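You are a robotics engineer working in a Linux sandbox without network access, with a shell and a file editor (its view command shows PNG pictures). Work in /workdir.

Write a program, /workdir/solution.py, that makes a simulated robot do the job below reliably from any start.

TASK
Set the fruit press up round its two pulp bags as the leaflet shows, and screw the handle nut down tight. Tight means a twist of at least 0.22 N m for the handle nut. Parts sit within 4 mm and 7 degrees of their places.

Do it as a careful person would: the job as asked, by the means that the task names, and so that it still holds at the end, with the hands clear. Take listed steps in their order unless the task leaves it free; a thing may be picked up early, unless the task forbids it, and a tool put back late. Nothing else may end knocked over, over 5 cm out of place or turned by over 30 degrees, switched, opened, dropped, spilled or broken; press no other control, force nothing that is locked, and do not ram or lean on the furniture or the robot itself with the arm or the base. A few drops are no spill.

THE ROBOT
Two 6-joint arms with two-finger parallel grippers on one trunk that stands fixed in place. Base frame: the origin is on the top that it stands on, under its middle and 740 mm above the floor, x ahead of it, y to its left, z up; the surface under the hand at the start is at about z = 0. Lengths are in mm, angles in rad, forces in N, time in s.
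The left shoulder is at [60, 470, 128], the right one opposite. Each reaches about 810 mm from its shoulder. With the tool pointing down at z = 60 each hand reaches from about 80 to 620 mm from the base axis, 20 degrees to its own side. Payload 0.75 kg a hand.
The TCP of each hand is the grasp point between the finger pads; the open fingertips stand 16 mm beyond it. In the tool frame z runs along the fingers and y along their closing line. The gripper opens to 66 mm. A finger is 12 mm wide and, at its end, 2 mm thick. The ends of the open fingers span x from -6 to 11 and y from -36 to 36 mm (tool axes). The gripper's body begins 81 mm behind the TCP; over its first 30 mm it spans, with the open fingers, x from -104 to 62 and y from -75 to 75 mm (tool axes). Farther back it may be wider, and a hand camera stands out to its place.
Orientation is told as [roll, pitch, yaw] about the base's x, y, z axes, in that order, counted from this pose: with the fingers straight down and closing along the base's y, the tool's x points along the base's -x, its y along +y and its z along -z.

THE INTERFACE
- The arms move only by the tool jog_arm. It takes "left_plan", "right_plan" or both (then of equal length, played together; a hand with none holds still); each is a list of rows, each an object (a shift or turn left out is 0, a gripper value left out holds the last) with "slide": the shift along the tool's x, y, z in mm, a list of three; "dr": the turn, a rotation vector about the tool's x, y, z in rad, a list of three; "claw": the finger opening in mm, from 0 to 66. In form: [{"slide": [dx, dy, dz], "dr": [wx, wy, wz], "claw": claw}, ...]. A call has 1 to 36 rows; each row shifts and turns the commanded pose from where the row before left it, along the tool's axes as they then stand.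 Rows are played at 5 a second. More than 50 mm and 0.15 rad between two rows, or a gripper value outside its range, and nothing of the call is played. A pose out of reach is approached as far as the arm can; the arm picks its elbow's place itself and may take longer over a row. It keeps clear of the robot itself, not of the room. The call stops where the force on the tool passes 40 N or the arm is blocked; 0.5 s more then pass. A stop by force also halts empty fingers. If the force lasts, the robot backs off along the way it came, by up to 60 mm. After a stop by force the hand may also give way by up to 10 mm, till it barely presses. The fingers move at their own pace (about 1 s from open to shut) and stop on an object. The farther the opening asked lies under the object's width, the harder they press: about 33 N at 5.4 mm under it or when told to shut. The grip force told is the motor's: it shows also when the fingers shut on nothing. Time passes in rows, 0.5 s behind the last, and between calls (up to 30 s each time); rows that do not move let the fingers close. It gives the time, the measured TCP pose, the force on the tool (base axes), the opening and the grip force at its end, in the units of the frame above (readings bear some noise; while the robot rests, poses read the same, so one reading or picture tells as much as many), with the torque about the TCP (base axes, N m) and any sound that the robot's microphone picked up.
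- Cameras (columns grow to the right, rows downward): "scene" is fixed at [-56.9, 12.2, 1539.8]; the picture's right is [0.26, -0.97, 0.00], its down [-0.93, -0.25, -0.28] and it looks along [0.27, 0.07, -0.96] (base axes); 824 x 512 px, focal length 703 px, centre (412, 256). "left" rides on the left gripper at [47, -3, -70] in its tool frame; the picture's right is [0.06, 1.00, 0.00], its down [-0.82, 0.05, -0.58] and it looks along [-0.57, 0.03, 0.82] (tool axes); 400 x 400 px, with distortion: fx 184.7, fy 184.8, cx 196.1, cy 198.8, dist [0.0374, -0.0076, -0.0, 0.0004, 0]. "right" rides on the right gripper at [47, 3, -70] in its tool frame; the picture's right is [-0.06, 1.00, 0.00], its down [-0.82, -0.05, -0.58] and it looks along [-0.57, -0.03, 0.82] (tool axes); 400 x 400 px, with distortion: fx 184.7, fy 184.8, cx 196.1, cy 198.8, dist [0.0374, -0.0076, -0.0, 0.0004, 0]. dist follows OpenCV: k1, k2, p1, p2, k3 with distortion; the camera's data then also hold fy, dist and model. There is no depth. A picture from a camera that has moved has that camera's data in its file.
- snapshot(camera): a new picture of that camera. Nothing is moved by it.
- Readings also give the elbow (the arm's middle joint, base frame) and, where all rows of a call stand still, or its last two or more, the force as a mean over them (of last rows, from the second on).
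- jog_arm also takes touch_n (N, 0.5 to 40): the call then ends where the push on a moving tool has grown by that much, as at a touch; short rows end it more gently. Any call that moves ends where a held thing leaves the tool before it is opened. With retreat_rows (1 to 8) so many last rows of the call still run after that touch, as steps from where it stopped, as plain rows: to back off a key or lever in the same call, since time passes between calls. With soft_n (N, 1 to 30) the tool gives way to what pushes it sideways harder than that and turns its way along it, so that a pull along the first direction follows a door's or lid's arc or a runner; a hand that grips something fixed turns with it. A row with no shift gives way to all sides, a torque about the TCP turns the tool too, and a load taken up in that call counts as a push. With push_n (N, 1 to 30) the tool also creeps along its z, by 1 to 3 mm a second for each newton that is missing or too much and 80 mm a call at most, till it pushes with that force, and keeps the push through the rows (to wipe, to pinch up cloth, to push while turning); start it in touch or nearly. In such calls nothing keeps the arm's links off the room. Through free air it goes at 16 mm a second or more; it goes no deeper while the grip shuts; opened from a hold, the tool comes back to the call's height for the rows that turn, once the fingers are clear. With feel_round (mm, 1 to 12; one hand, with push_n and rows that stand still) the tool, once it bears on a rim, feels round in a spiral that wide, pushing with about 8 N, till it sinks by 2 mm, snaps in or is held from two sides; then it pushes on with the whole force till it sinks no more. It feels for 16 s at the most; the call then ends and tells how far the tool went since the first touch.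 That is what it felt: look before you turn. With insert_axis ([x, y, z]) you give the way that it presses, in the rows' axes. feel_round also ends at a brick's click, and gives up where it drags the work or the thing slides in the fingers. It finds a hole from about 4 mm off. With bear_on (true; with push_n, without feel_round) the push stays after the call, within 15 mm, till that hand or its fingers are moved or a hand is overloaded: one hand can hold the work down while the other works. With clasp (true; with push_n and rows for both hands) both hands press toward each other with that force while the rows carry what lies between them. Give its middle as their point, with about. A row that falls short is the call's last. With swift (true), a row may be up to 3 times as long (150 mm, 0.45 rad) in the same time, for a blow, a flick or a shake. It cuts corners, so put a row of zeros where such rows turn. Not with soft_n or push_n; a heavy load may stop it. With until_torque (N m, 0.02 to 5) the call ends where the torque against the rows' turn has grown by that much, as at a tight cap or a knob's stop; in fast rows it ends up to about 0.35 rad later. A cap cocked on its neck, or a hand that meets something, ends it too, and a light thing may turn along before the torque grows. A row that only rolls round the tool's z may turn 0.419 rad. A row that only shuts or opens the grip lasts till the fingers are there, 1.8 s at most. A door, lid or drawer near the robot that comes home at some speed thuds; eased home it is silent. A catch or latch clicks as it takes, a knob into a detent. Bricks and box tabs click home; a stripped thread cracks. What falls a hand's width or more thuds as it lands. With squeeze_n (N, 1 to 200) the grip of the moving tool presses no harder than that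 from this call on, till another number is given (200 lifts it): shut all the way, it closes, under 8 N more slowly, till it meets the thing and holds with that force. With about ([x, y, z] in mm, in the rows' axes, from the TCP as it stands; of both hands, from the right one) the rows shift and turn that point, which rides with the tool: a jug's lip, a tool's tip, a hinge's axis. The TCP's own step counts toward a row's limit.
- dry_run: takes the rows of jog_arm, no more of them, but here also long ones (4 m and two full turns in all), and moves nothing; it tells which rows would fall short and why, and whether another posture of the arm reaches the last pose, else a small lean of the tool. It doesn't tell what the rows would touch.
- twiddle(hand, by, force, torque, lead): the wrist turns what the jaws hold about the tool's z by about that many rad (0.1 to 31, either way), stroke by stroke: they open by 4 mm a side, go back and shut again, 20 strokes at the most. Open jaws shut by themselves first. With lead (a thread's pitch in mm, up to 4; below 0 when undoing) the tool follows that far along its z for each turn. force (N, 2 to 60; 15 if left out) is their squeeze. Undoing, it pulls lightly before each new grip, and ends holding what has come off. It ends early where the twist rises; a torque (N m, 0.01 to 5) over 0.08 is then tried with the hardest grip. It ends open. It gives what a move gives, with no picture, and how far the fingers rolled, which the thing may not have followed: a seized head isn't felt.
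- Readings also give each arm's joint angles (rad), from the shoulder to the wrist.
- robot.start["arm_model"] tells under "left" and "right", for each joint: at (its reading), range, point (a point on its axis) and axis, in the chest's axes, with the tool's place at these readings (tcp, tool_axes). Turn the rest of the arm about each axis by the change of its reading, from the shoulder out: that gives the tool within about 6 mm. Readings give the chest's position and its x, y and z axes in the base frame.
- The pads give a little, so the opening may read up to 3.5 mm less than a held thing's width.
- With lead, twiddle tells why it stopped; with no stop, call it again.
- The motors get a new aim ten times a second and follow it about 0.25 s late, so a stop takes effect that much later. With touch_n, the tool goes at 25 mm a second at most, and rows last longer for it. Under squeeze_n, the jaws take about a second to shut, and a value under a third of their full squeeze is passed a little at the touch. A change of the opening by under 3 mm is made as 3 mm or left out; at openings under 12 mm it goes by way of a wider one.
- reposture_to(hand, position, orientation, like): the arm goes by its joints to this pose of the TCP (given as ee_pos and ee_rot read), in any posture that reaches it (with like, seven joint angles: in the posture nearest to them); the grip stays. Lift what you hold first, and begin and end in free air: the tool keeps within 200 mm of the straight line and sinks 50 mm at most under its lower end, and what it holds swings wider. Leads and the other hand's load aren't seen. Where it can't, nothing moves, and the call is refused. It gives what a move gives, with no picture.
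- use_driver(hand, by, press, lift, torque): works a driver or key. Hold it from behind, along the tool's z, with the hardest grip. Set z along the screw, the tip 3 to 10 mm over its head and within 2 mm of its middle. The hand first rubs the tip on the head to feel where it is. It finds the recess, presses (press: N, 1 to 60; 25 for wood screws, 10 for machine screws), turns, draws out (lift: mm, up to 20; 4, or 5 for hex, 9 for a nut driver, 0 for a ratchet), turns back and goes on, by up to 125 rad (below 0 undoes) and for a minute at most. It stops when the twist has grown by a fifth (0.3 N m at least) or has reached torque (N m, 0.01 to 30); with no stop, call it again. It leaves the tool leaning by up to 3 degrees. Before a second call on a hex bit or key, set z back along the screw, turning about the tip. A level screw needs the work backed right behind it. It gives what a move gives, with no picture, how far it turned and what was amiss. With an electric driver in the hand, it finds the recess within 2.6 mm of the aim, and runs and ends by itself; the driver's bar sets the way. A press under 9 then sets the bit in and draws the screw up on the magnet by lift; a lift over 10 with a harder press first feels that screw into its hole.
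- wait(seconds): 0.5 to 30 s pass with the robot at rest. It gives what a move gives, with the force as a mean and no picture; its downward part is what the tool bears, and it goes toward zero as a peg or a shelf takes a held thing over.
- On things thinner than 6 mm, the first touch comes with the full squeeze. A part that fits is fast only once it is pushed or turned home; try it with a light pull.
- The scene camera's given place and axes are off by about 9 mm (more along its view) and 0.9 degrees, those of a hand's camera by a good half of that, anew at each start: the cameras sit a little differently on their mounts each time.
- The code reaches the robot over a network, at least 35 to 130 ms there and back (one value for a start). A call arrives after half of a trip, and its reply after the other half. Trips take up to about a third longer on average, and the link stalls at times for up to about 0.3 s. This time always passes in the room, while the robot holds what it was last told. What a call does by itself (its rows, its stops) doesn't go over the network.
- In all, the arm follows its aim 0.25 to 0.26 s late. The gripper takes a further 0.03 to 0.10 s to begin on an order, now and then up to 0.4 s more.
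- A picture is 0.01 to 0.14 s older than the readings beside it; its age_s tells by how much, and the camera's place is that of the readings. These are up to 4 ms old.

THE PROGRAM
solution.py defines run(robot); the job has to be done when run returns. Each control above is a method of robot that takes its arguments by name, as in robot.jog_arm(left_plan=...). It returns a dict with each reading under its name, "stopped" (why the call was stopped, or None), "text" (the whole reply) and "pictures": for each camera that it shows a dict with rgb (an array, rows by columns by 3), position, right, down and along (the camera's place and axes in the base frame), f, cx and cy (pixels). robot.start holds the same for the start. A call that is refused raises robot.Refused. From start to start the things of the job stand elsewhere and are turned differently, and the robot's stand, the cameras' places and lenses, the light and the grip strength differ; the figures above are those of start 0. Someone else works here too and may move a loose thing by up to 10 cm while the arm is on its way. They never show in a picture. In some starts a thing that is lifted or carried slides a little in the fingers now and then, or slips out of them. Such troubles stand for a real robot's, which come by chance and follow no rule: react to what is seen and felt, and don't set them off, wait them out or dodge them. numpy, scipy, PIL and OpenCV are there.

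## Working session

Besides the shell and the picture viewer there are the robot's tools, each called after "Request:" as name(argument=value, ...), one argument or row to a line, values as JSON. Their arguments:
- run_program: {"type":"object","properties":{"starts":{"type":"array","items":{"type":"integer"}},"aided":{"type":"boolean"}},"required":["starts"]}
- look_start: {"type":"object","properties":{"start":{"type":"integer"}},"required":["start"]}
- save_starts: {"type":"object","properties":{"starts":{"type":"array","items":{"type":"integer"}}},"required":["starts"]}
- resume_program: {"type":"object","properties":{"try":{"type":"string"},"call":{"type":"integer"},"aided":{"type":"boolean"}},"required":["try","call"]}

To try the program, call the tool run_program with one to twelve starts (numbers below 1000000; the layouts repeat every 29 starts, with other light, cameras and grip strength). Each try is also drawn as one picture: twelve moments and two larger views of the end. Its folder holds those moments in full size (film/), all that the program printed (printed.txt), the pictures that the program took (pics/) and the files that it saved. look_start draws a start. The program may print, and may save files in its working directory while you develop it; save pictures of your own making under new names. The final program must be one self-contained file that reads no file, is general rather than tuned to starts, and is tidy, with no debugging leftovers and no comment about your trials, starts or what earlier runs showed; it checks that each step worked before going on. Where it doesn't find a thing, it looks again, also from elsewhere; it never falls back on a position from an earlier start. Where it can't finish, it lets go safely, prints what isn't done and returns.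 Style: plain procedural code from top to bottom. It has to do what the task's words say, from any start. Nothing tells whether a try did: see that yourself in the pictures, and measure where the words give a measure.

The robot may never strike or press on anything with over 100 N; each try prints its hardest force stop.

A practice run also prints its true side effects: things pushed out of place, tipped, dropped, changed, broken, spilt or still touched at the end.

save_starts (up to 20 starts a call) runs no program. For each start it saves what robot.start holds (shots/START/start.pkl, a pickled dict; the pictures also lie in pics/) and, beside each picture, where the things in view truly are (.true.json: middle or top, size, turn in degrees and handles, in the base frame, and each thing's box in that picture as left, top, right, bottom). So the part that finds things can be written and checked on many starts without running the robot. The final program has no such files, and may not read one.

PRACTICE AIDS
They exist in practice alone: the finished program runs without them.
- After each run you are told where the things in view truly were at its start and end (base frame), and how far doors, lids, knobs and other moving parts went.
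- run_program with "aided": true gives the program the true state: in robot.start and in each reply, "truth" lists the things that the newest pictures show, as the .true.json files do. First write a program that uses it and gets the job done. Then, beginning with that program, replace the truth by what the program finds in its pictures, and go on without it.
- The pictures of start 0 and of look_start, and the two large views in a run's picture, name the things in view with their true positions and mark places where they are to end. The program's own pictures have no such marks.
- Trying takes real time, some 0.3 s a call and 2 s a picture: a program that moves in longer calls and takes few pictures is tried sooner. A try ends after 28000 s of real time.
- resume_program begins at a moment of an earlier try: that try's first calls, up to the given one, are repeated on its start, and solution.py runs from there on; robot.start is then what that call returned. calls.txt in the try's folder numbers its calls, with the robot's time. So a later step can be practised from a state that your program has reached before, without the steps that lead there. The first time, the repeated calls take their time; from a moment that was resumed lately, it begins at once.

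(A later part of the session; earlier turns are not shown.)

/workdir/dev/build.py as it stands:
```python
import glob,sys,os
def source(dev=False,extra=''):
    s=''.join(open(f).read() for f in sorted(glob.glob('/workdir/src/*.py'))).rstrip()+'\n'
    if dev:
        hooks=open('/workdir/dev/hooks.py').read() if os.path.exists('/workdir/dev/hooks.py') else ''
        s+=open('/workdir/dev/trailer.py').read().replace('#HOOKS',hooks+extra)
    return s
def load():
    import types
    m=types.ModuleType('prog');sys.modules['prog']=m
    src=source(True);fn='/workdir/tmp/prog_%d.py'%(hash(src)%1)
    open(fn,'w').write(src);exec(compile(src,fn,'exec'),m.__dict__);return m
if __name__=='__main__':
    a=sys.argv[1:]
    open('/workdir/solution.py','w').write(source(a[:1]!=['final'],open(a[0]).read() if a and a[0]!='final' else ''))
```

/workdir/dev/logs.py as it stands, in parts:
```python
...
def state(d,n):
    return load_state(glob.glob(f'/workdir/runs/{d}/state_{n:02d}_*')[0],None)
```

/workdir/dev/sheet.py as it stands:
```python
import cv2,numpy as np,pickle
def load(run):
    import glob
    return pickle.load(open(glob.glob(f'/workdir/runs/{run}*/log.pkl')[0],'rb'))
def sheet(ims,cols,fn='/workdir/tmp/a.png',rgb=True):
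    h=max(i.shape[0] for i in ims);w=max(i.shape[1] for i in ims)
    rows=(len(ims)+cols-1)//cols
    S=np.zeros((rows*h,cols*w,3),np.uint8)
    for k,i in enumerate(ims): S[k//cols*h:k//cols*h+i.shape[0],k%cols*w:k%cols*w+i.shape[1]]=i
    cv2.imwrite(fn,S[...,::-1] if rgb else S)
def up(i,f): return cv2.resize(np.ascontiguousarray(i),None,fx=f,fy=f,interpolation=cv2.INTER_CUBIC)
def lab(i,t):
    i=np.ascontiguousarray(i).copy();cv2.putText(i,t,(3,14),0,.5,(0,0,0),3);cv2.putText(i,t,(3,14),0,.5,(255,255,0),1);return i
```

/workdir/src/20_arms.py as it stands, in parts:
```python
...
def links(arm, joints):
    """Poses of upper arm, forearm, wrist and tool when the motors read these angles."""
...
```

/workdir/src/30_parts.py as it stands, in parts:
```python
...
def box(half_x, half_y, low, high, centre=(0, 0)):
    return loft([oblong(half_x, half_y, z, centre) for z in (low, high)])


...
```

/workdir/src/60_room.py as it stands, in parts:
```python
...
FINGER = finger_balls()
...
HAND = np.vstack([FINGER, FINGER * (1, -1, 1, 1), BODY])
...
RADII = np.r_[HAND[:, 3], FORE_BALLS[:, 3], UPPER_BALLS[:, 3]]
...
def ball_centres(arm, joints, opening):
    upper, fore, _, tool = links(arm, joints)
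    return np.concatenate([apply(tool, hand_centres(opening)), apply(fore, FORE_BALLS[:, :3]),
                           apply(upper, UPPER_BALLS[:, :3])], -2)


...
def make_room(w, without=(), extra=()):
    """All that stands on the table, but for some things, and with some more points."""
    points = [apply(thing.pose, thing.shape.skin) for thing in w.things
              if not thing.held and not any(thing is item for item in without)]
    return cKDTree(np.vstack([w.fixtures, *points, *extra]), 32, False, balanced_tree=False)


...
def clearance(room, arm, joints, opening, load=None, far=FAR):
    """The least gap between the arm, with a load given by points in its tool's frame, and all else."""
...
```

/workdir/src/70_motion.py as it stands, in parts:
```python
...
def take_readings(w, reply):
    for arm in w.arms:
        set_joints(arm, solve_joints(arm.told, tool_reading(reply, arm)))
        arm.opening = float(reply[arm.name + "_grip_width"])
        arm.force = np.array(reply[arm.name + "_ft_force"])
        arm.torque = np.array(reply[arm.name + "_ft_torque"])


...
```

View /workdir/tmp/a.png

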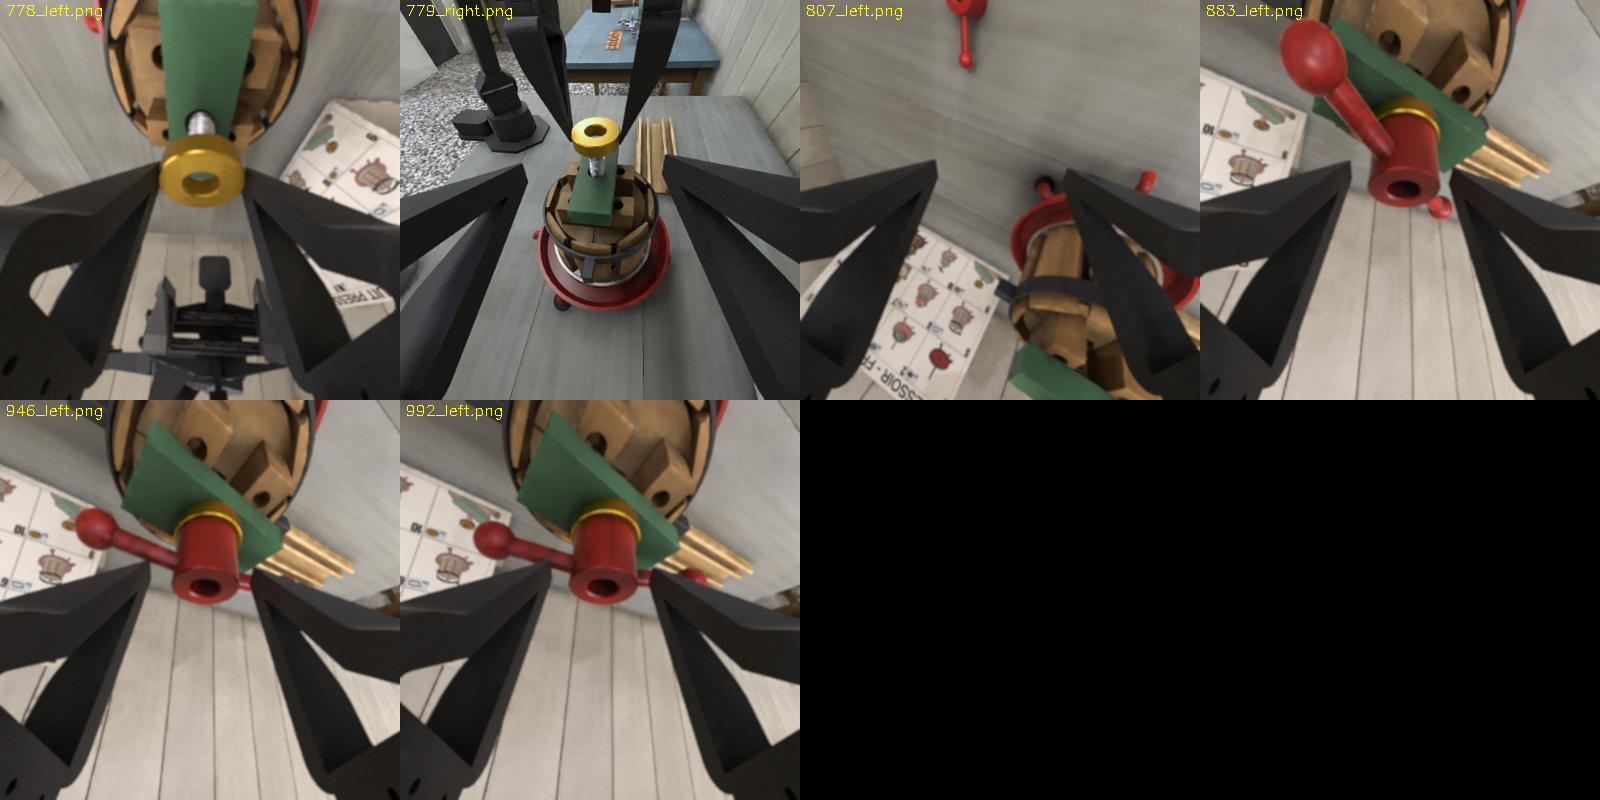

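```bash
cd /workdir && cat > dev/pics.py <<'E'
import sys,pickle,cv2,numpy as np
def readlog(d):
    f=open(f'/workdir/runs/{d}/log.pkl','rb');L=[]
    while True:
        try: L.append(pickle.load(f))
        except EOFError: return L
def sheet(d,calls,f=1,cols=4,out='/workdir/tmp/a.png',box=None):
    L=readlog(d);ims=[]
    for c in calls:
        n,kw,r=L[c]
        if n!='snapshot': continue
        im=cv2.imdecode(r['pictures'][kw['camera']]['rgb'],1)[...,::-1].copy()
        if box: im=im[box[1]:box[3],box[0]:box[2]]
        im=cv2.resize(im,None,fx=f,fy=f,interpolation=cv2.INTER_CUBIC if f>=1 else cv2.INTER_AREA)
        ims.append(cv2.putText(im,f'{c} {kw["camera"]}',(5,15),0,.5,(0,255,255)))
    while len(ims)%cols: ims.append(ims[0]*0)
    cv2.imwrite(out,np.vstack([np.hstack(ims[i:i+cols]) for i in range(0,len(ims),cols)]))
if __name__=='__main__':
    calls=[]
    for a in sys.argv[4:]:
        calls+=list(range(int(a.split('-')[0]),int(a.split('-')[1])+1)) if '-' in a else [int(a)]
    sheet(sys.argv[1],calls,float(sys.argv[2]),int(sys.argv[3]))
E
python dev/pics.py 017_start16 1 4 742 765 768 774 775 778 779 784 785 790 796 808
```

```text
(no output)
```

View /workdir/tmp/a.png

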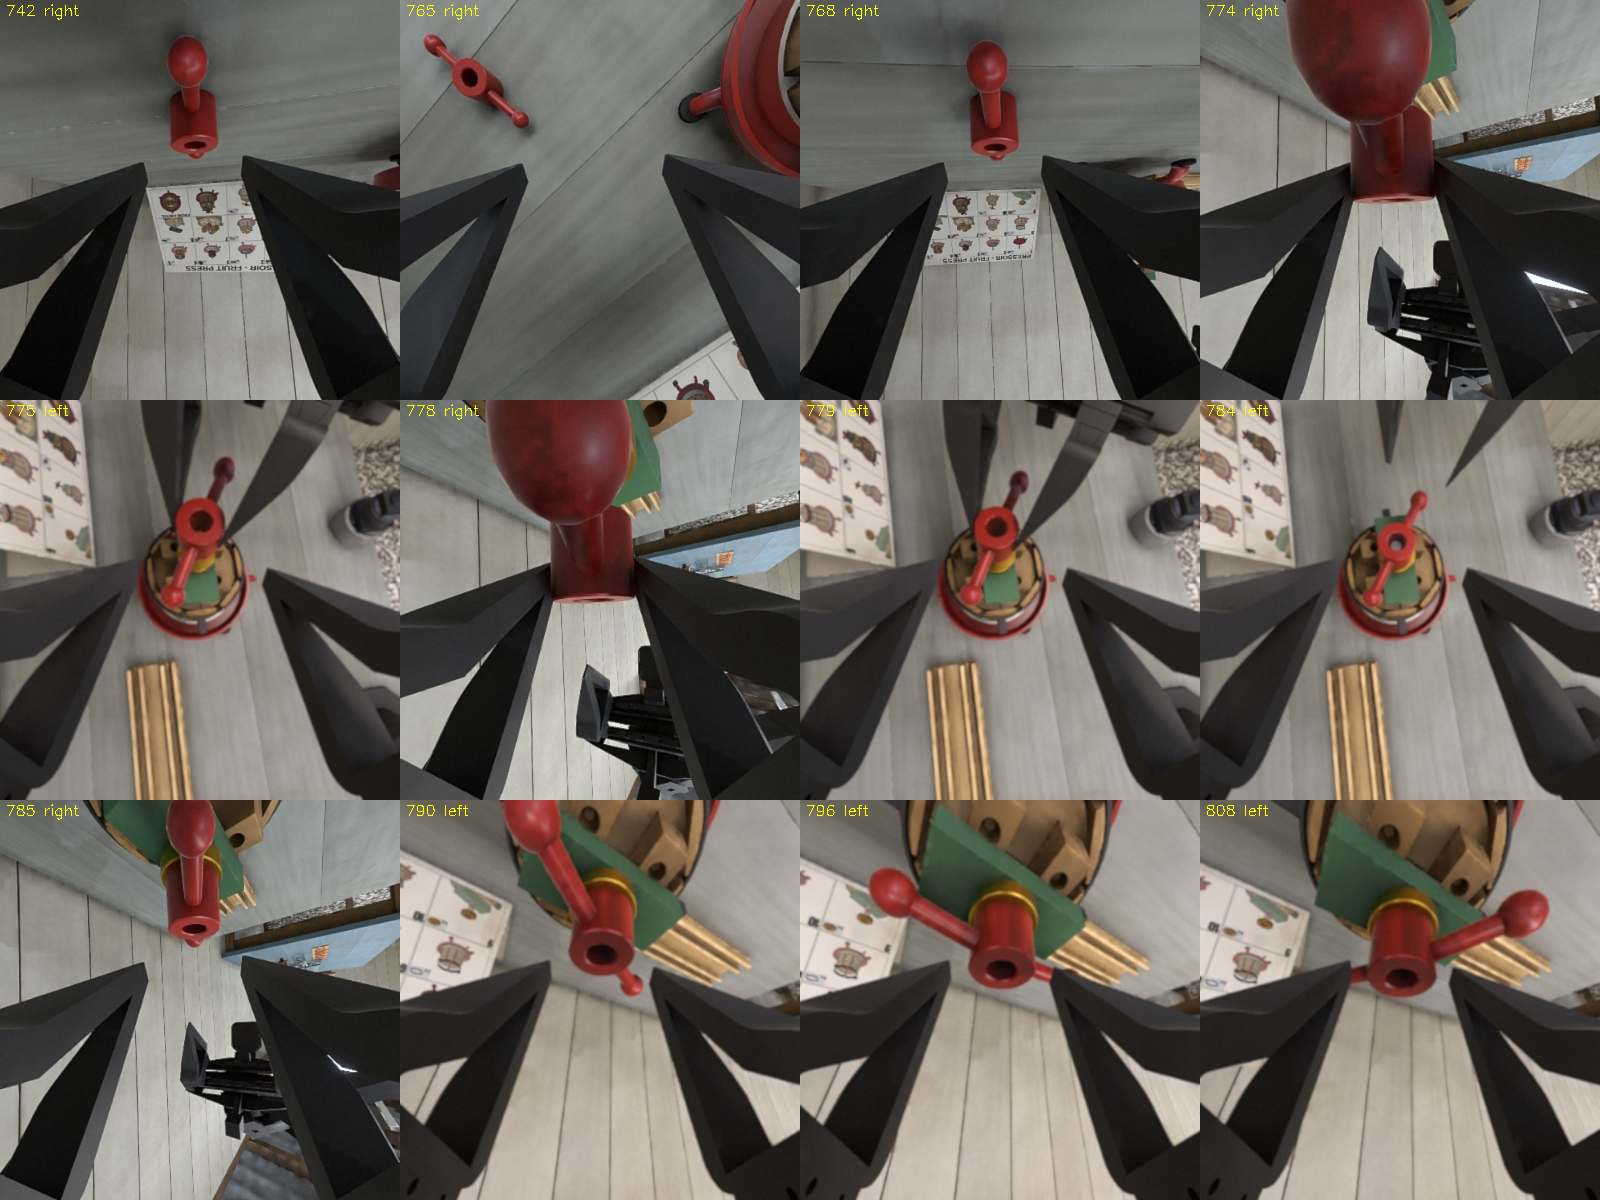

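```bash
cd /workdir && for d in runs/017_*; do echo "== $d"; cat $d/printed.txt | cut -c1-170; done
```

```text
== runs/017_start1
[53 126s] map 22 cpu 40 
[793 1374s] tighten 0.52
The press is set up and its nut is tight.
[796 1381s] END cpu 81 MB 276
== runs/017_start16
[53 127s] map 22 cpu 40 ba 0.34 le 0.37 wa 0.37
Mishap: a stave is no longer as it was.
Mishap: a stave is no longer as it was.
Mishap: a stave slipped out of the left hand.
Mishap: a washer slipped out of the right hand.
Mishap: a washer slipped out of the right hand.
Mishap: a nut slipped out of the right hand.
[860 1640s] tighten 0.10
[917 1753s] tighten 0.09
Mishap: the grip on the nut's hub missed.
Mishap: the grip on the nut's hub missed.
Mishap: the grip on the nut's hub missed.
Mishap: the grip on the nut's hub missed.
Mishap: the grip on the nut's hub missed.
Mishap: the grip on the nut's hub missed.
Not done: tightening the nut.
[1012 1952s] END cpu 102 MB 270
== runs/017_start18
[53 128s] map 22 cpu 41 
Mishap: a floor slipped out of the left hand.
Mishap: a floor is no longer as it was.
Mishap: no way to bring a floor to its place.
Mishap: no way to bring a floor to its place.
Mishap: no way to bring a floor to its place.
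Mishap: no way to bring a floor to its place.
Not done: placing the floor, placing the bag, placing the stave, placing the hoop, placing the board, placing the block, placing the plate, placing the washer, placing th
[186 563s] END cpu 61 MB 275
== runs/017_start19
[53 129s] map 22 cpu 40 
Mishap: a stave does not sit right.
Mishap: a stave slipped out of the left hand.
Mishap: a stave slipped out of the left hand.
[843 1528s] tighten 0.11
[941 1743s] tighten 0.55
The press is set up and its nut is tight.
[944 1749s] END cpu 98 MB 278
== runs/017_start20
[53 126s] map 22 cpu 39 
Mishap: a hoop is no longer as it was.
Mishap: the grip on a board missed.
Mishap: a plate slipped out of the right hand.
[762 1389s] tighten 0.55
The press is set up and its nut is tight.
[765 1396s] END cpu 84 MB 267
== runs/017_start22
[53 128s] map 21 cpu 41 ba 0.36 ho 0.32
Mishap: a stave is not to be found.
Mishap: the left arm was stopped in row 5 (left hand): the force on the tool passed its limit at 42 N (the readings are from after the stop).
Mishap: a stave is not to be found.
Mishap: a stave is not to be found.
Mishap: a stave is not to be found.
Mishap: a stave is not to be found.
Mishap: a stave is not to be found.
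Not done: placing the stave, placing the hoop, placing the board, placing the block, placing the plate, placing the washer, placing the nut, tightening the nut.
[1201 3261s] END cpu 170 MB 271
== runs/017_start23
[53 131s] map 22 cpu 40 wa 0.35
Mishap: a washer is no longer as it was.
Mishap: the grip on a washer missed.
Mishap: the grip on a washer missed.
Mishap: the grip on a washer missed.
Mishap: the grip on a washer missed.
Mishap: the grip on a washer missed.
Not done: placing the washer, placing the nut, tightening the nut.
[751 1404s] END cpu 83 MB 272
== runs/017_start24
[53 127s] map 22 cpu 41 
Mishap: a board slipped out of the right hand.
Mishap: a block slipped out of the right hand.
Mishap: the grip on a block missed.
Mishap: a block is no longer as it was.
[874 1599s] tighten 0.10
[900 1649s] tighten 0.51
The press is set up and its nut is tight.
[903 1657s] END cpu 91 MB 280
== runs/017_start25
[53 126s] map 22 cpu 39 
[776 1309s] tighten 0.54
The press is set up and its nut is tight.
[779 1318s] END cpu 81 MB 269
== runs/017_start26
[53 130s] map 22 cpu 44 
Mishap: the left arm was stopped in row 6 (left hand): the arm was blocked.
Mishap: the left arm was stopped in row 6 (left hand): the arm was blocked.
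Mishap: the left arm was stopped in row 5 (left hand): the arm was blocked.
Mishap: a stave is no longer as it was.
Mishap: a stave is not to be found.
Mishap: a stave is not to be found.
Mishap: a stave is not to be found.
Mishap: a stave is not to be found.
Mishap: a stave is not to be found.
Not done: placing the stave, placing the hoop, placing the board, placing the block, placing the plate, placing the washer, placing the nut, tightening the nut.
[787 2270s] END cpu 138 MB 274
== runs/017_start27
[53 129s] map 22 cpu 39 
Mishap: a stave is no longer as it was.
Mishap: a hoop does not sit right.
Mishap: a block is no longer as it was.
[844 1539s] tighten 0.11
[870 1569s] tighten 0.12
[895 1598s] tighten 0.11
[920 1628s] tighten 0.11
[936 1649s] tighten 0.58
The press is set up and its nut is tight.
[939 1656s] END cpu 91 MB 277
== runs/017_start28
[53 125s] map 22 cpu 41 
Mishap: a floor is no longer as it was.
Mishap: a stave is no longer as it was.
Mishap: a stave does not go down into its place.
Mishap: a stave is no longer as it was.
[905 1599s] tighten 0.49
The press is set up and its nut is tight.
[908 1605s] END cpu 97 MB 273
```

```bash
cd /workdir && for d in runs/017_*; do echo "== $d"; grep -B3 -A0 "RECOVER" $d/trace.txt | grep -v "^--" | tail -n +2 | cut -c1-150 | awk '{print}' | grep -v "^$" | head -0; python - "$d" <<'E'
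import sys,re
L=open(sys.argv[1]+'/trace.txt').read().split('\n')
last=''
for i,l in enumerate(L):
    if '==== MOVE' in l: last=l
    if 'RECOVER' in l and i>3:
        print('  ',last[:110]);print('        ',L[i-1][:110]);
        for m in L[i+1:]:
            if 'update_map' in m: print('        ',m[:60])
            if '====' in m: print('         ->',m[:110]);break
E
done 2>&1 | cut -c1-140 | grep -v SCREW | head -230
```

```text
== runs/017_start1
== runs/017_start16
   [231 423] ==== MOVE 8 stave left final tilt 30 w 9 from [644. 631.] to [357. 149.] cpu 52
         [235 447] travel True right err 2.3
         [243 469] update_map 3 views; missing [] ho 0.53 pl 0.81 wa 
         -> [243 469] ==== MOVE 9 stave left final tilt 30 w 9 from [573. 626.] to [357. 149.] cpu 54
   [314 586] ==== MOVE 12 stave left regrip tilt 50 w 9 from [664. 776.] to [230. 175.] cpu 59
         [315 592] travel True left err 2.7
         [323 614] update_map 3 views; missing [] ho 0.53 pl 0.81 wa 
         -> [323 614] ==== MOVE 13 stave left final tilt 30 w 9 from [642. 626.] to [357.  55.] cpu 61
   [351 652] ==== MOVE 14 stave left regrip tilt 40 w 9 from [581.  40.] to [205. 175.] cpu 63
         [357 666]    route 67 pts mingap 25
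         [374 712] update_map 7 views; missing [] ho 0.53 pl 0.81 wa 
         -> [394 778] ==== MOVE 15 stave right regrip tilt 60 w 42 from [250. 104.] to [ 130. -200.] cpu 67
   [661 1193] ==== MOVE 25 washer right final tilt 50 w 41 from [ 243. -351.] to [404. 103.] cpu 83
         [669 1215]    route 52 pts mingap 12
         [685 1262] update_map 7 views; missing [] nu 0.62 wa 0.60
         -> [685 1262] ==== MOVE 26 washer right final tilt 50 w 41 from [ 254. -300.] to [404. 103.] cpu 85
   [685 1262] ==== MOVE 26 washer right final tilt 50 w 41 from [ 254. -300.] to [404. 103.] cpu 85
         [692 1279]    route 45 pts mingap 12
         [710 1329] update_map 8 views; missing [] nu 0.62 wa 0.43
         -> [710 1329] ==== MOVE 27 washer left final tilt 20 w 41 from [256. -60.] to [404. 103.] cpu 87
   [738 1370] ==== MOVE 28 nut right final tilt 50 w 35 from [ 297. -221.] to [404. 103.] cpu 89
         [749 1394]    route 57 pts mingap 14
         [765 1434] update_map 7 views; missing [] nu 0.72
         -> [765 1434] ==== MOVE 29 nut right final tilt 50 w 35 from [ 166. -158.] to [404. 103.] cpu 91
   [765 1434] ==== MOVE 29 nut right final tilt 50 w 35 from [ 166. -158.] to [404. 103.] cpu 91
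         [961 1836] fingers 0 -> 0.0
   [765 1434] ==== MOVE 29 nut right final tilt 50 w 35 from [ 166. -158.] to [404. 103.] cpu 91
         [974 1864] fingers 0 -> 0.0
   [765 1434] ==== MOVE 29 nut right final tilt 50 w 35 from [ 166. -158.] to [404. 103.] cpu 91
         [982 1880] fingers 0 -> 0.0
   [765 1434] ==== MOVE 29 nut right final tilt 50 w 35 from [ 166. -158.] to [404. 103.] cpu 91
         [989 1896] fingers 0 -> 0.0
   [765 1434] ==== MOVE 29 nut right final tilt 50 w 35 from [ 166. -158.] to [404. 103.] cpu 91
         [1002 1928] fingers 0 -> 0.0
== runs/017_start18
   [53 128] ==== MOVE 1 floor left final tilt 30 w 5 from [253. 333.] to [400. 102.] cpu 41
         [61 179]    route 51 pts mingap 10
         [79 228] update_map 7 views; missing ['floor'] ba 0.85 ba 0.
         [127 373] update_map 20 views; missing [] ba 0.77 ba 0.88 ho
         -> [127 373] ==== MOVE 2 floor left final tilt 40 w 5 from [106. 711.] to [400. 102.] cpu 51
   [127 373] ==== MOVE 2 floor left final tilt 40 w 5 from [106. 711.] to [400. 102.] cpu 51
         [129 390] travel True right err 8.7
         [138 411] update_map 4 views; missing ['hoop'] ba 0.77 ba 0.
         [185 550] update_map 20 views; missing [] fl 0.45 ba 0.76 ba
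   [127 373] ==== MOVE 2 floor left final tilt 40 w 5 from [106. 711.] to [400. 102.] cpu 51
         [185 550] update_map 20 views; missing [] fl 0.45 ba 0.76 ba 0.88 pl 0.75 wa 0.56 nu 0.81 st 0.75 st 0.77 st 0
   [127 373] ==== MOVE 2 floor left final tilt 40 w 5 from [106. 711.] to [400. 102.] cpu 51
         [185 550] RECOVER
   [127 373] ==== MOVE 2 floor left final tilt 40 w 5 from [106. 711.] to [400. 102.] cpu 51
         [185 550] RECOVER
== runs/017_start19
   [291 536] ==== MOVE 10 stave left final tilt 30 w 9 from [183. 203.] to [425. 174.] cpu 55
         [313 564] fill 0.87
         [328 600] update_map 7 views; missing [] ho 0.56 pl 0.87 wa 
         -> [328 600] ==== MOVE 11 stave left final tilt 30 w 9 from [426. 173.] to [425. 174.] cpu 59
   [380 689] ==== MOVE 13 stave left final tilt 30 w 9 from [280. 375.] to [360. 106.] cpu 61
         [386 700]    route 37 pts mingap 15
         [402 736] update_map 7 views; missing [] ho 0.56 pl 0.87 wa 
         -> [418 782] ==== MOVE 14 stave left regrip tilt 40 w 42 from [704. 219.] to [130. 175.] cpu 66
   [460 861] ==== MOVE 16 stave left regrip tilt 100 w 42 from [327. 336.] to [109. 161.] cpu 69
         [466 876]    route 40 pts mingap 19
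         [483 921] update_map 7 views; missing [] ho 0.56 pl 0.87 wa 
         -> [500 971] ==== MOVE 17 stave left regrip tilt 100 w 42 from [332. 338.] to [109. 161.] cpu 73
== runs/017_start20
   [355 624] ==== MOVE 13 hoop left final tilt 20 w 11 from [264. 559.] to [360.  44.] cpu 58
         [357 632] travel True right err 1.9
         [372 663] update_map 7 views; missing [] pl 0.85 wa 0.67 nu 
         -> [372 663] ==== MOVE 14 hoop left final tilt 20 w 11 from [266. 560.] to [360.  44.] cpu 61
   [397 706] ==== MOVE 15 board right final tilt 20 w 10 from [ 395. -316.] to [330.  46.] cpu 62
         [406 731]    glide 55 err [-1.1  2.1  0.7] F [ 1.   0.5 -1.8] Tz -0.02
         [421 773] update_map 7 views; missing [] pl 0.85 bl 0.81 wa 
         -> [421 773] ==== MOVE 16 board right final tilt 20 w 10 from [ 412. -366.] to [330.  46.] cpu 64
   [546 958] ==== MOVE 21 plate right final tilt 40 w 40 from [ 154. -211.] to [360.  44.] cpu 73
         [554 985]    route 59 pts mingap 12
         [570 1026] update_map 7 views; missing [] nu 0.71 wa 0.68 pl
         -> [570 1026] ==== MOVE 22 plate right final tilt 40 w 40 from [ 151. -201.] to [360.  44.] cpu 74
== runs/017_start22
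   [269 693] ==== MOVE 4 bag left final tilt 30 w 39 from [230.   0.] to [428. 102.] cpu 66
         [298 738] seated (0.1 -0.8 -0.3 | -1.1 -0.1 0.5)
         [346 880] update_map 20 views; missing ['stave'] ho 0.49 pl 
         [388 1006] update_map 18 views; missing [] ho 0.43 pl 0.78 w
         -> [388 1006] ==== MOVE 5 stave left final tilt 10 w 42 from [603. 393.] to [443. 149.] cpu 82
   [519 1207] ==== MOVE 10 stave left final tilt 30 w 9 from [541. 484.] to [330. 101.] cpu 89
         [525 1232]    glide 28 err [ 0.9 -1.5 24.9] F [ 0.4 -2.3 23. ] Tz 0.06
         [541 1276] update_map 7 views; missing ['stave'] ho 0.43 pl 
         [588 1417] update_map 20 views; missing ['stave'] ho 0.50 pl
         [630 1541] update_map 18 views; missing ['stave'] ho 0.45 pl
         [672 1665] update_map 18 views; missing ['stave'] ho 0.51 pl
         [720 1812] update_map 20 views; missing ['stave'] ho 0.52 pl
         [762 1936] update_map 18 views; missing ['stave'] ho 0.45 pl
         [804 2060] update_map 18 views; missing ['stave'] ho 0.53 pl
         [852 2209] update_map 20 views; missing ['stave'] ho 0.51 pl
         [894 2334] update_map 18 views; missing ['stave'] ho 0.43 pl
         [936 2458] update_map 18 views; missing ['stave'] ho 0.50 pl
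         [984 2604] update_map 20 views; missing ['stave'] ho 0.51 pl
         [1026 2729] update_map 18 views; missing ['stave'] ho 0.43 p
         [1068 2853] update_map 18 views; missing ['stave'] ho 0.49 p
         [1116 3001] update_map 20 views; missing ['stave'] ho 0.52 p
         [1158 3127] update_map 18 views; missing ['stave'] ho 0.45 p
         [1200 3251] update_map 18 views; missing ['stave'] ho 0.51 p
   [519 1207] ==== MOVE 10 stave left final tilt 30 w 9 from [541. 484.] to [330. 101.] cpu 89
         [672 1665] update_map 18 views; missing ['stave'] ho 0.51 pl 0.75 wa 0.39 nu 0.66 st 0.60 bo 0.66 bo 0.65 bl 0
         [720 1812] update_map 20 views; missing ['stave'] ho 0.52 pl
         [762 1936] update_map 18 views; missing ['stave'] ho 0.45 pl
         [804 2060] update_map 18 views; missing ['stave'] ho 0.53 pl
         [852 2209] update_map 20 views; missing ['stave'] ho 0.51 pl
         [894 2334] update_map 18 views; missing ['stave'] ho 0.43 pl
         [936 2458] update_map 18 views; missing ['stave'] ho 0.50 pl
         [984 2604] update_map 20 views; missing ['stave'] ho 0.51 pl
         [1026 2729] update_map 18 views; missing ['stave'] ho 0.43 p
         [1068 2853] update_map 18 views; missing ['stave'] ho 0.49 p
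         [1116 3001] update_map 20 views; missing ['stave'] ho 0.52 p
         [1158 3127] update_map 18 views; missing ['stave'] ho 0.45 p
         [1200 3251] update_map 18 views; missing ['stave'] ho 0.51 p
   [519 1207] ==== MOVE 10 stave left final tilt 30 w 9 from [541. 484.] to [330. 101.] cpu 89
         [804 2060] update_map 18 views; missing ['stave'] ho 0.53 pl 0.75 wa 0.43 nu 0.67 st 0.59 bo 0.67 bo 0.67 bl 0
         [852 2209] update_map 20 views; missing ['stave'] ho 0.51 pl
         [894 2334] update_map 18 views; missing ['stave'] ho 0.43 pl
         [936 2458] update_map 18 views; missing ['stave'] ho 0.50 pl
         [984 2604] update_map 20 views; missing ['stave'] ho 0.51 pl
         [1026 2729] update_map 18 views; missing ['stave'] ho 0.43 p
         [1068 2853] update_map 18 views; missing ['stave'] ho 0.49 p
         [1116 3001] update_map 20 views; missing ['stave'] ho 0.52 p
         [1158 3127] update_map 18 views; missing ['stave'] ho 0.45 p
         [1200 3251] update_map 18 views; missing ['stave'] ho 0.51 p
   [519 1207] ==== MOVE 10 stave left final tilt 30 w 9 from [541. 484.] to [330. 101.] cpu 89
         [936 2458] update_map 18 views; missing ['stave'] ho 0.50 pl 0.73 wa 0.46 nu 0.70 st 0.58 bo 0.69 bo 0.68 bl 0
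         [984 2604] update_map 20 views; missing ['stave'] ho 0.51 pl
         [1026 2729] update_map 18 views; missing ['stave'] ho 0.43 p
         [1068 2853] update_map 18 views; missing ['stave'] ho 0.49 p
         [1116 3001] update_map 20 views; missing ['stave'] ho 0.52 p
         [1158 3127] update_map 18 views; missing ['stave'] ho 0.45 p
         [1200 3251] update_map 18 views; missing ['stave'] ho 0.51 p
   [519 1207] ==== MOVE 10 stave left final tilt 30 w 9 from [541. 484.] to [330. 101.] cpu 89
         [1068 2853] update_map 18 views; missing ['stave'] ho 0.49 pl 0.73 wa 0.45 nu 0.70 st 0.59 bo 0.68 bo 0.66 bl 
         [1116 3001] update_map 20 views; missing ['stave'] ho 0.52 p
         [1158 3127] update_map 18 views; missing ['stave'] ho 0.45 p
         [1200 3251] update_map 18 views; missing ['stave'] ho 0.51 p
== runs/017_start23
   [584 1012] ==== MOVE 22 washer right final tilt 50 w 41 from [ 192. -336.] to [387. 107.] cpu 72
         [587 1027] travel True left err 1.6
         [603 1072] update_map 7 views; missing [] nu 0.76 wa 0.60
         -> [603 1072] ==== MOVE 23 washer right final tilt 50 w 41 from [ 193. -335.] to [387. 107.] cpu 74
   [603 1072] ==== MOVE 23 washer right final tilt 50 w 41 from [ 193. -335.] to [387. 107.] cpu 74
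         [619 1096]    glide 55 err [-0.6 -0.4 -1.7] F [-0.1 -0.1 -1.9] Tz -0.05
         [636 1147] update_map 7 views; missing [] nu 0.76 wa 0.44
         -> [636 1147] ==== MOVE 24 washer right final tilt 50 w 41 from [ 193. -334.] to [387. 107.] cpu 76
   [636 1147] ==== MOVE 24 washer right final tilt 50 w 41 from [ 193. -334.] to [387. 107.] cpu 76
         [652 1170]    glide 55 err [-0.1 -0.5 -0.9] F [-0.3  1.3 -1.9] Tz -0.05
         [667 1212] update_map 7 views; missing [] nu 0.76 wa 0.50
         -> [667 1212] ==== MOVE 25 washer right final tilt 50 w 41 from [ 193. -334.] to [387. 107.] cpu 78
   [667 1212] ==== MOVE 25 washer right final tilt 50 w 41 from [ 193. -334.] to [387. 107.] cpu 78
         [684 1241]    glide 55 err [-1.1 -0.7 -0.6] F [ 1.1 -0.1 -3.1] Tz 0.05
         [699 1285] update_map 7 views; missing [] nu 0.76 wa 0.55
         -> [699 1285] ==== MOVE 26 washer right final tilt 50 w 41 from [ 193. -335.] to [387. 107.] cpu 80
   [699 1285] ==== MOVE 26 washer right final tilt 50 w 41 from [ 193. -335.] to [387. 107.] cpu 80
         [716 1317]    glide 55 err [-0.6 -1.8 -1.3] F [ 0.9  0.5 -2.6] Tz 0.04
         [732 1361] update_map 7 views; missing [] nu 0.76 wa 0.55
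         -> [732 1361] ==== MOVE 27 washer right final tilt 50 w 41 from [ 193. -335.] to [387. 107.] cpu 82
== runs/017_start24
   [427 729] ==== MOVE 15 board right final tilt 30 w 10 from [ 424. -280.] to [357. 108.] cpu 62
         [434 745]    route 35 pts mingap 15
         [450 793] update_map 7 views; missing [] wa 0.49 nu 0.73 bl 
         -> [450 793] ==== MOVE 16 board right final tilt 30 w 10 from [ 380. -219.] to [357. 108.] cpu 64
   [527 922] ==== MOVE 19 block right regrip tilt 0 w 24 from [ 297. -371.] to [230. -75.] cpu 69
         [532 933] fingers 0 -> 22.9
         [549 977] update_map 7 views; missing [] wa 0.49 bl 0.90 nu 
         -> [549 977] ==== MOVE 20 block right regrip tilt 0 w 24 from [ 300. -371.] to [230. -75.] cpu 70
   [549 977] ==== MOVE 20 block right regrip tilt 0 w 24 from [ 300. -371.] to [230. -75.] cpu 70
         [557 991]    glide 55 err [-0.8 -1.3 -0.8] F [ 0.4  0.6 -2.4] Tz 0.02
         [573 1034] update_map 7 views; missing [] wa 0.49 bl 0.90 nu
         -> [573 1034] ==== MOVE 21 block right regrip tilt 0 w 24 from [ 233. -352.] to [230. -75.] cpu 72
   [594 1065] ==== MOVE 22 block left final tilt 20 w 24 from [230. -75.] to [384. 135.] cpu 73
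         [597 1084] travel True right err 2.2
         [615 1130] update_map 8 views; missing [] bl 0.90 wa 0.45 nu
         -> [615 1130] ==== MOVE 23 block left final tilt 20 w 24 from [227. -70.] to [384. 135.] cpu 75
== runs/017_start25
== runs/017_start26
   [111 256] ==== MOVE 4 bag left regrip tilt 40 w 39 from [692. 137.] to [280. 325.] cpu 47
         [120 270]    route 53 pts mingap 12
         [157 353] update_map 7 views; missing [] ho 0.58 pl 0.83 wa 
         -> [157 353] ==== MOVE 5 bag left final tilt 30 w 39 from [332. 347.] to [389.  98.] cpu 55
   [111 256] ==== MOVE 4 bag left regrip tilt 40 w 39 from [692. 137.] to [280. 325.] cpu 47
         [123 275]    route 69 pts mingap 17
         [157 353] update_map 7 views; missing [] ho 0.58 pl 0.83 wa 
         -> [157 353] ==== MOVE 5 bag left final tilt 30 w 39 from [332. 347.] to [389.  98.] cpu 55
   [111 256] ==== MOVE 4 bag left regrip tilt 40 w 39 from [692. 137.] to [280. 325.] cpu 47
         [126 282]    route 73 pts mingap 29
         [157 353] update_map 7 views; missing [] ho 0.58 pl 0.83 wa 
         -> [157 353] ==== MOVE 5 bag left final tilt 30 w 39 from [332. 347.] to [389.  98.] cpu 55
   [205 441] ==== MOVE 7 stave left final tilt 20 w 42 from [623. 315.] to [354.  99.] cpu 58
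         [208 457] travel True right err 1.1
         [219 484] update_map 4 views; missing ['stave'] ho 0.58 pl 0
         [266 624] update_map 20 views; missing [] ho 0.62 pl 0.89 wa
         [350 871] update_map 20 views; missing ['stave'] ho 0.60 pl 
         [392 1002] update_map 18 views; missing ['stave'] ho 0.59 pl
         [436 1147] update_map 18 views; missing ['stave'] ho 0.63 pl
         [491 1323] update_map 20 views; missing ['stave'] ho 0.60 pl
         [533 1453] update_map 18 views; missing ['stave'] ho 0.59 pl
         [577 1598] update_map 18 views; missing ['stave'] ho 0.65 pl
         [625 1751] update_map 20 views; missing ['stave'] ho 0.60 pl
         [667 1882] update_map 18 views; missing [] ho 0.58 pl 0.81 w
         [729 2078] update_map 20 views; missing ['stave'] ho 0.62 pl
         [771 2209] update_map 18 views; missing [] ho 0.60 pl 0.84 w
   [205 441] ==== MOVE 7 stave left final tilt 20 w 42 from [623. 315.] to [354.  99.] cpu 58
          [  1.     0.    -0.     6.5 ]]
         [350 871] update_map 20 views; missing ['stave'] ho 0.60 pl 
         [392 1002] update_map 18 views; missing ['stave'] ho 0.59 pl
         [436 1147] update_map 18 views; missing ['stave'] ho 0.63 pl
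         [491 1323] update_map 20 views; missing ['stave'] ho 0.60 pl
         [533 1453] update_map 18 views; missing ['stave'] ho 0.59 pl
         [577 1598] update_map 18 views; missing ['stave'] ho 0.65 pl
         [625 1751] update_map 20 views; missing ['stave'] ho 0.60 pl
         [667 1882] update_map 18 views; missing [] ho 0.58 pl 0.81 w
         [729 2078] update_map 20 views; missing ['stave'] ho 0.62 pl
         [771 2209] update_map 18 views; missing [] ho 0.60 pl 0.84 w
   [205 441] ==== MOVE 7 stave left final tilt 20 w 42 from [623. 315.] to [354.  99.] cpu 58
          [  1.    -0.     0.     6.5 ]]
         [491 1323] update_map 20 views; missing ['stave'] ho 0.60 pl
         [533 1453] update_map 18 views; missing ['stave'] ho 0.59 pl
         [577 1598] update_map 18 views; missing ['stave'] ho 0.65 pl
         [625 1751] update_map 20 views; missing ['stave'] ho 0.60 pl
         [667 1882] update_map 18 views; missing [] ho 0.58 pl 0.81 w
         [729 2078] update_map 20 views; missing ['stave'] ho 0.62 pl
         [771 2209] update_map 18 views; missing [] ho 0.60 pl 0.84 w
   [205 441] ==== MOVE 7 stave left final tilt 20 w 42 from [623. 315.] to [354.  99.] cpu 58
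         [577 1598] update_map 18 views; missing ['stave'] ho 0.65 pl 0.80 wa 0.62 nu 0.78 st 0.68 st 0.61 st 0.64 bo 0
         [625 1751] update_map 20 views; missing ['stave'] ho 0.60 pl
```

```bash
cd /workdir && sed -n '/MOVE 22/,/MOVE 24/p' runs/017_start23/trace.txt | grep -v route | cut -c1-170 | head -60; python dev/pics.py 017_start23 1 4 588 596-603 607 640 672 
```

```text
[584 1012] ==== MOVE 22 washer right final tilt 50 w 41 from [ 192. -336.] to [387. 107.] cpu 72
[585 1018] travel True left err 1.2
[586 1022] travel True right err 6.4
[587 1027] travel True left err 1.6
[588 1027] RECOVER
[589 1034] travel True right err 2.4
[590 1038] travel True left err 4.2
[591 1038] travel True left err 0.0
[592 1038] travel True left err 0.0
[594 1044] travel True left err 1.3
[595 1048] travel True right err 2.8
[597 1055] travel True right err 2.6
[599 1062] travel True right err 3.2
[602 1072] travel True right err 1.5
[603 1072] update_map 7 views; missing [] nu 0.76 wa 0.60
[603 1072] ==== MOVE 23 washer right final tilt 50 w 41 from [ 193. -335.] to [387. 107.] cpu 74
[604 1077] travel True right err 2.1
[605 1082] travel True left err 3.6
[606 1082] locate (3.0 -2.6 2.0 | 0.1 -0.1 -0.5) sup 0.54 merit 0.36 n 414
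[607 1084]    glide 35 err [ 1.8 -3.7  3.2] F [ 0.4 -0.2  0.3] Tz 0.06
[608 1084]    glide 37 err [ 11.6 -26.   23.8] F [ 1.  -0.5  2.1] Tz 0.03
[609 1085]    glide 36 err [ 11.2 -25.5  23.2] F [0.5 0.  0.7] Tz 0.06
[610 1086]    glide 36 err [ 11.1 -25.4  23.1] F [ 0.  -0.7  0.6] Tz 0.06
[611 1087]    glide 36 err [ 11.  -25.4  23.1] F [ 1.3 -1.   1.2] Tz 0.06
[612 1088]    glide 36 err [ 10.8 -25.3  22.9] F [ 0.4 -0.2  1.2] Tz 0.03
[613 1089]    glide 36 err [ 10.7 -25.2  22.9] F [ 0.6 -0.3  0.6] Tz 0.05
[614 1090]    glide 36 err [ 10.6 -25.2  22.8] F [-0.8 -0.4  1.2] Tz 0.08
[615 1090]    glide 36 err [ 10.5 -25.2  22.8] F [ 0.4 -0.3  1.1] Tz 0.04
[616 1091]    glide 36 err [ 10.4 -25.2  22.8] F [ 1.6 -0.6  1.1] Tz 0.07
[616 1091] settle 8 calls 29.7
[617 1093] fingers 0 -> 0.0
[618 1094] fingers 52.0 -> 52.4
[619 1096]    glide 55 err [-0.6 -0.4 -1.7] F [-0.1 -0.1 -1.9] Tz -0.05
[619 1096] RECOVER
[620 1102] travel True right err 2.1
[621 1107] travel True left err 4.0
[623 1108] travel True left err 6.4
[625 1115] travel True left err 3.9
[627 1122] travel True left err 1.4
[628 1125] travel True right err 3.2
[630 1132] travel True right err 2.4
[632 1136] travel True right err 3.4
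[635 1147] travel True right err 2.1
[636 1147] update_map 7 views; missing [] nu 0.76 wa 0.44
[636 1147] ==== MOVE 24 washer right final tilt 50 w 41 from [ 193. -334.] to [387. 107.] cpu 76
```

View /workdir/tmp/a.png

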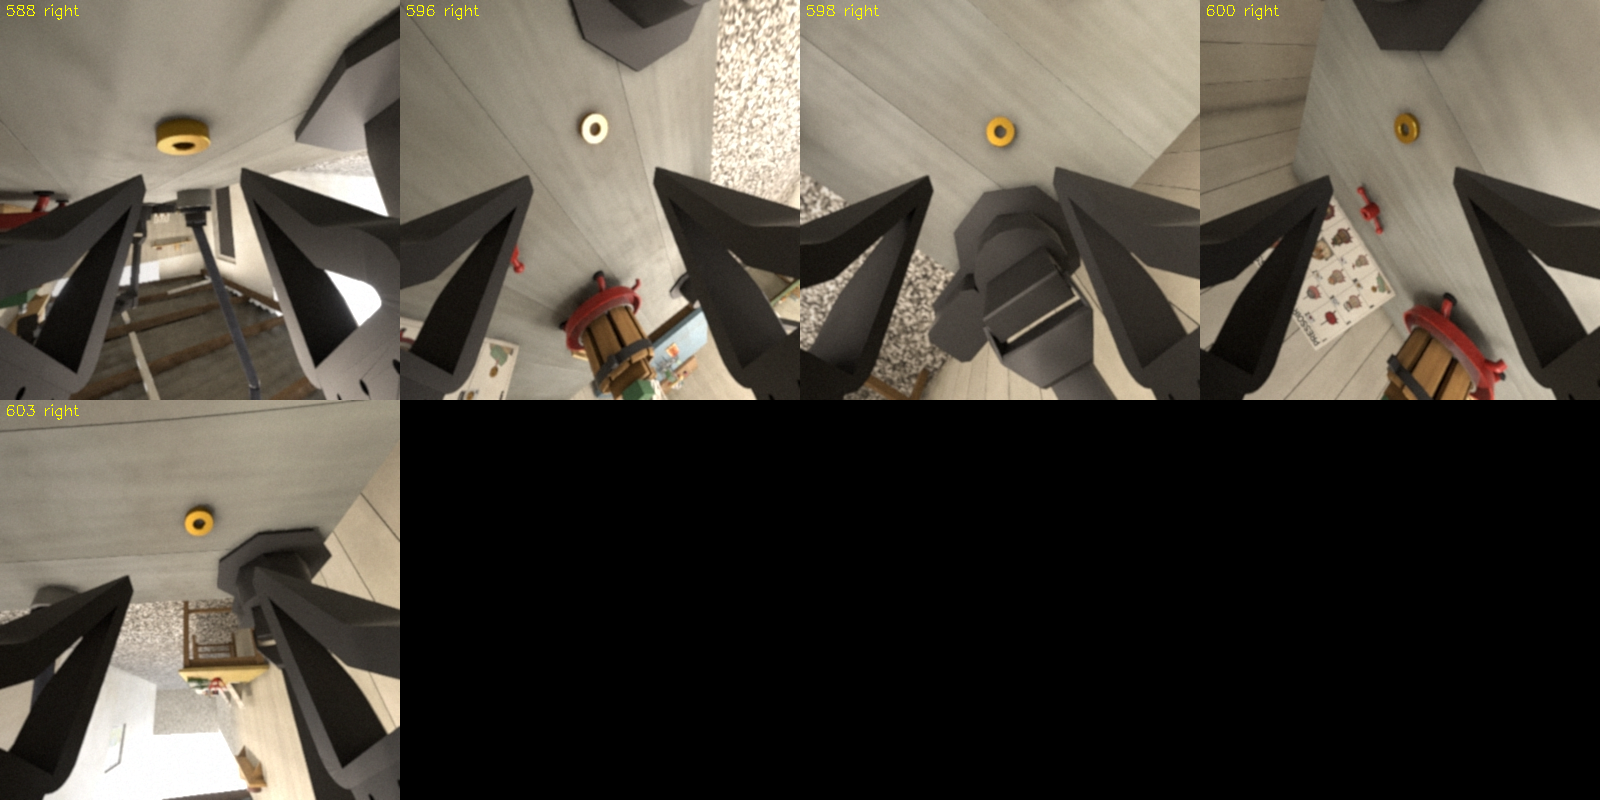

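```bash
cd /workdir && python - <<'E'
import sys;sys.path.insert(0,'dev')
from pics import readlog
import glob,collections,re
L=readlog('017_start23')
print(L[608][2]['text'][:1200])
C=collections.Counter()
for d in sorted(glob.glob('runs/01[2-7]_*')):
    try: L=readlog(d[5:])
    except Exception as e: continue
    for i,(n,kw,r) in enumerate(L):
        if n=='jog_arm':
            t=r['text'].split('time:')[0]
            t=re.sub(r'[\d.]+','N',t).strip()
            C[t]+=1
            if 'short' in t or 'clear' in t or 'itself' in t: C[(d,'short')]+=1
for k,v in C.most_common(40): print(v,str(k)[:300])
E
```

```text
time: 1084.5
left_ee_pos: [395.2, 170.1, 337.3]
left_ee_rot: [-0.024, 0.77, 1.365]
left_ft_force: [-2.6, 1.3, -1.2]
left_ft_torque: [0.08, 0.01, -0.01]
left_grip_width: 66.1
left_gripper_force: 0.0
left_joint angles: [0.426, 0.141, 0.0, 1.215, 0.74, 1.552, 1.876]
left_elbow: [152.0, 428.1, 417.1]
right_ee_pos: [214.7, -364.2, 48.6]
right_ee_rot: [-0.028, -0.899, 1.972]
right_ft_force: [1.0, -0.5, 2.1]
right_ft_torque: [0.02, 0.04, 0.03]
right_grip_width: 51.8
right_gripper_force: 0.1
right_joint angles: [-0.188, -0.009, 0.0, 2.599, 0.777, 1.251, -2.677]
right_elbow: [116.0, -481.0, 429.0]
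right hand out of reach, approached as far as the arm can: row 1 (row 1: the arm would meet the robot's body; short by 6.0 mm and 0.0 rad)
right joints allow a turn about the tool's z of: [2.618, -0.175]
chest position: [0.1, 0.1, 127.9]
chest axes: [[1.0, 0.0, 0.0], [0.0, 1.0, 0.0], [0.0, 0.0, 1.0]]
12076 
```

```bash
cd /workdir && cat > tmp/y1.py <<'E'
import sys;sys.path.insert(0,'dev')
from pics import readlog
import glob,collections,re,numpy as np
for d in sorted(glob.glob('runs/01[2-7]_*')):
    try: L=readlog(d[5:])
    except Exception as e: continue
    n0=0
    for i,(n,kw,r) in enumerate(L):
        if n=='jog_arm':
            for l in r['text'].split('\n'):
                if 'out of reach' in l:
                    h=l.split()[0];n0+=1
                    if n0<4: print(d[5:],i,h,np.round(r[h+'_ee_pos']),np.round(r[h+'_joint angles'],2),l[l.find('('):][:130])
    if n0: print('   total',n0)
E
python tmp/y1.py | cut -c1-260
```

```text
017_start16 944 left [404. 104. 273.] [ 0.65  0.54  0.    0.7   0.45  1.84 -1.37] (row 1: the arm is stretched; short by 0.0 mm and 0.07 rad)
   total 1
017_start23 607 right [ 215. -364.   49.] [-0.19 -0.01  0.    2.6   0.78  1.25 -2.68] (row 4: the arm would meet the robot's body; short by 4.0 mm and 0.0 rad)
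017_start23 608 right [ 215. -364.   49.] [-0.19 -0.01  0.    2.6   0.78  1.25 -2.68] (row 1: the arm would meet the robot's body; short by 6.0 mm and 0.0 rad)
017_start23 609 right [ 214. -364.   48.] [-0.19 -0.01  0.    2.6   0.78  1.25 -2.68] (row 1: the arm would meet the robot's body; short by 5.0 mm and 0.0 rad)
   total 49
```

```bash
cd /workdir && cat dev/P.py | head -30; cat > tmp/y2.py <<'E'
import sys;sys.path.insert(0,'dev')
from logs import *
L=readlog('017_start23')
w=state('017_start23',23)
a=w.arms[1]
take_readings(w,L[608][2])
print(a.tool, a.joints)
C=ball_centres(a,a.joints,52.)
r=norm(C[:,:2]-[60,-470],axis=1)-RADII
k=np.argsort(r)[:8]
print(np.c_[k,r[k],C[k],RADII[k]], len(HAND), 2*len(FINGER))
k=2*len(FINGER)+np.argsort(r[2*len(FINGER):len(HAND)])[:8]
print(np.c_[k,r[k],C[k],RADII[k]])
print(clearance(make_room(w,w.things),a,a.joints,52.))
up,fo,wr,to=links(a,a.joints);print(up[:3,3],fo[:3,3],wr[:3,3])
E
python tmp/y2.py
```

```text
import os;os.environ['OPENBLAS_NUM_THREADS']='1'
import sys,pickle,time,glob;sys.path.insert(0,'/workdir/dev')
import build;prog=build.load()
from prog import *
from sheet import sheet,up,lab
from truth import truth
np.set_printoptions(precision=2,suppress=True,linewidth=200)
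[[   0.27   -0.91   -0.32  208.94]
 [  -0.59   -0.41    0.7  -368.05]
 [  -0.77    0.     -0.64   44.91]
 [   0.      0.      0.      1.  ]] [-0.19 -0.01  2.6   0.78  1.25 -2.68]
[[ 112.    -51.04   59.74 -469.08  308.53   52.  ]
 [ 113.    -50.75   59.52 -468.84  348.53   52.  ]
 [ 114.    -32.88   79.01 -472.07  388.66   52.  ]
 [ 115.      6.84  118.19 -478.77  428.91   52.  ]
 [ 100.     16.39  117.74 -478.69  428.9    42.  ]
 [ 101.     32.12  133.21 -481.54  403.36   42.  ]
 [ 102.     47.84  148.68 -484.39  377.81   42.  ]
 [ 103.     63.57  164.16 -487.24  352.27   42.  ]] 100 66
[[  71.     94.33  178.48 -451.81  119.28   25.54]
 [  77.    101.47  187.01 -470.55   94.79   25.54]
 [  70.    118.55  201.23 -441.44  119.27   25.54]
 [  76.    124.54  209.76 -460.18   94.77   25.54]
 [  83.    140.08  224.32 -457.91  138.6    24.68]
 [  69.    142.99  223.98 -431.07  119.25   25.54]
 [  89.    147.72  232.31 -475.48  115.63   24.68]
 [  75.    148.14  232.51 -449.81   94.76   25.54]]
26.945309498603375
[  60.7  -470.15  128.54] [ 117.74 -478.69  428.9 ] [ 272.45 -507.2   173.46]
```

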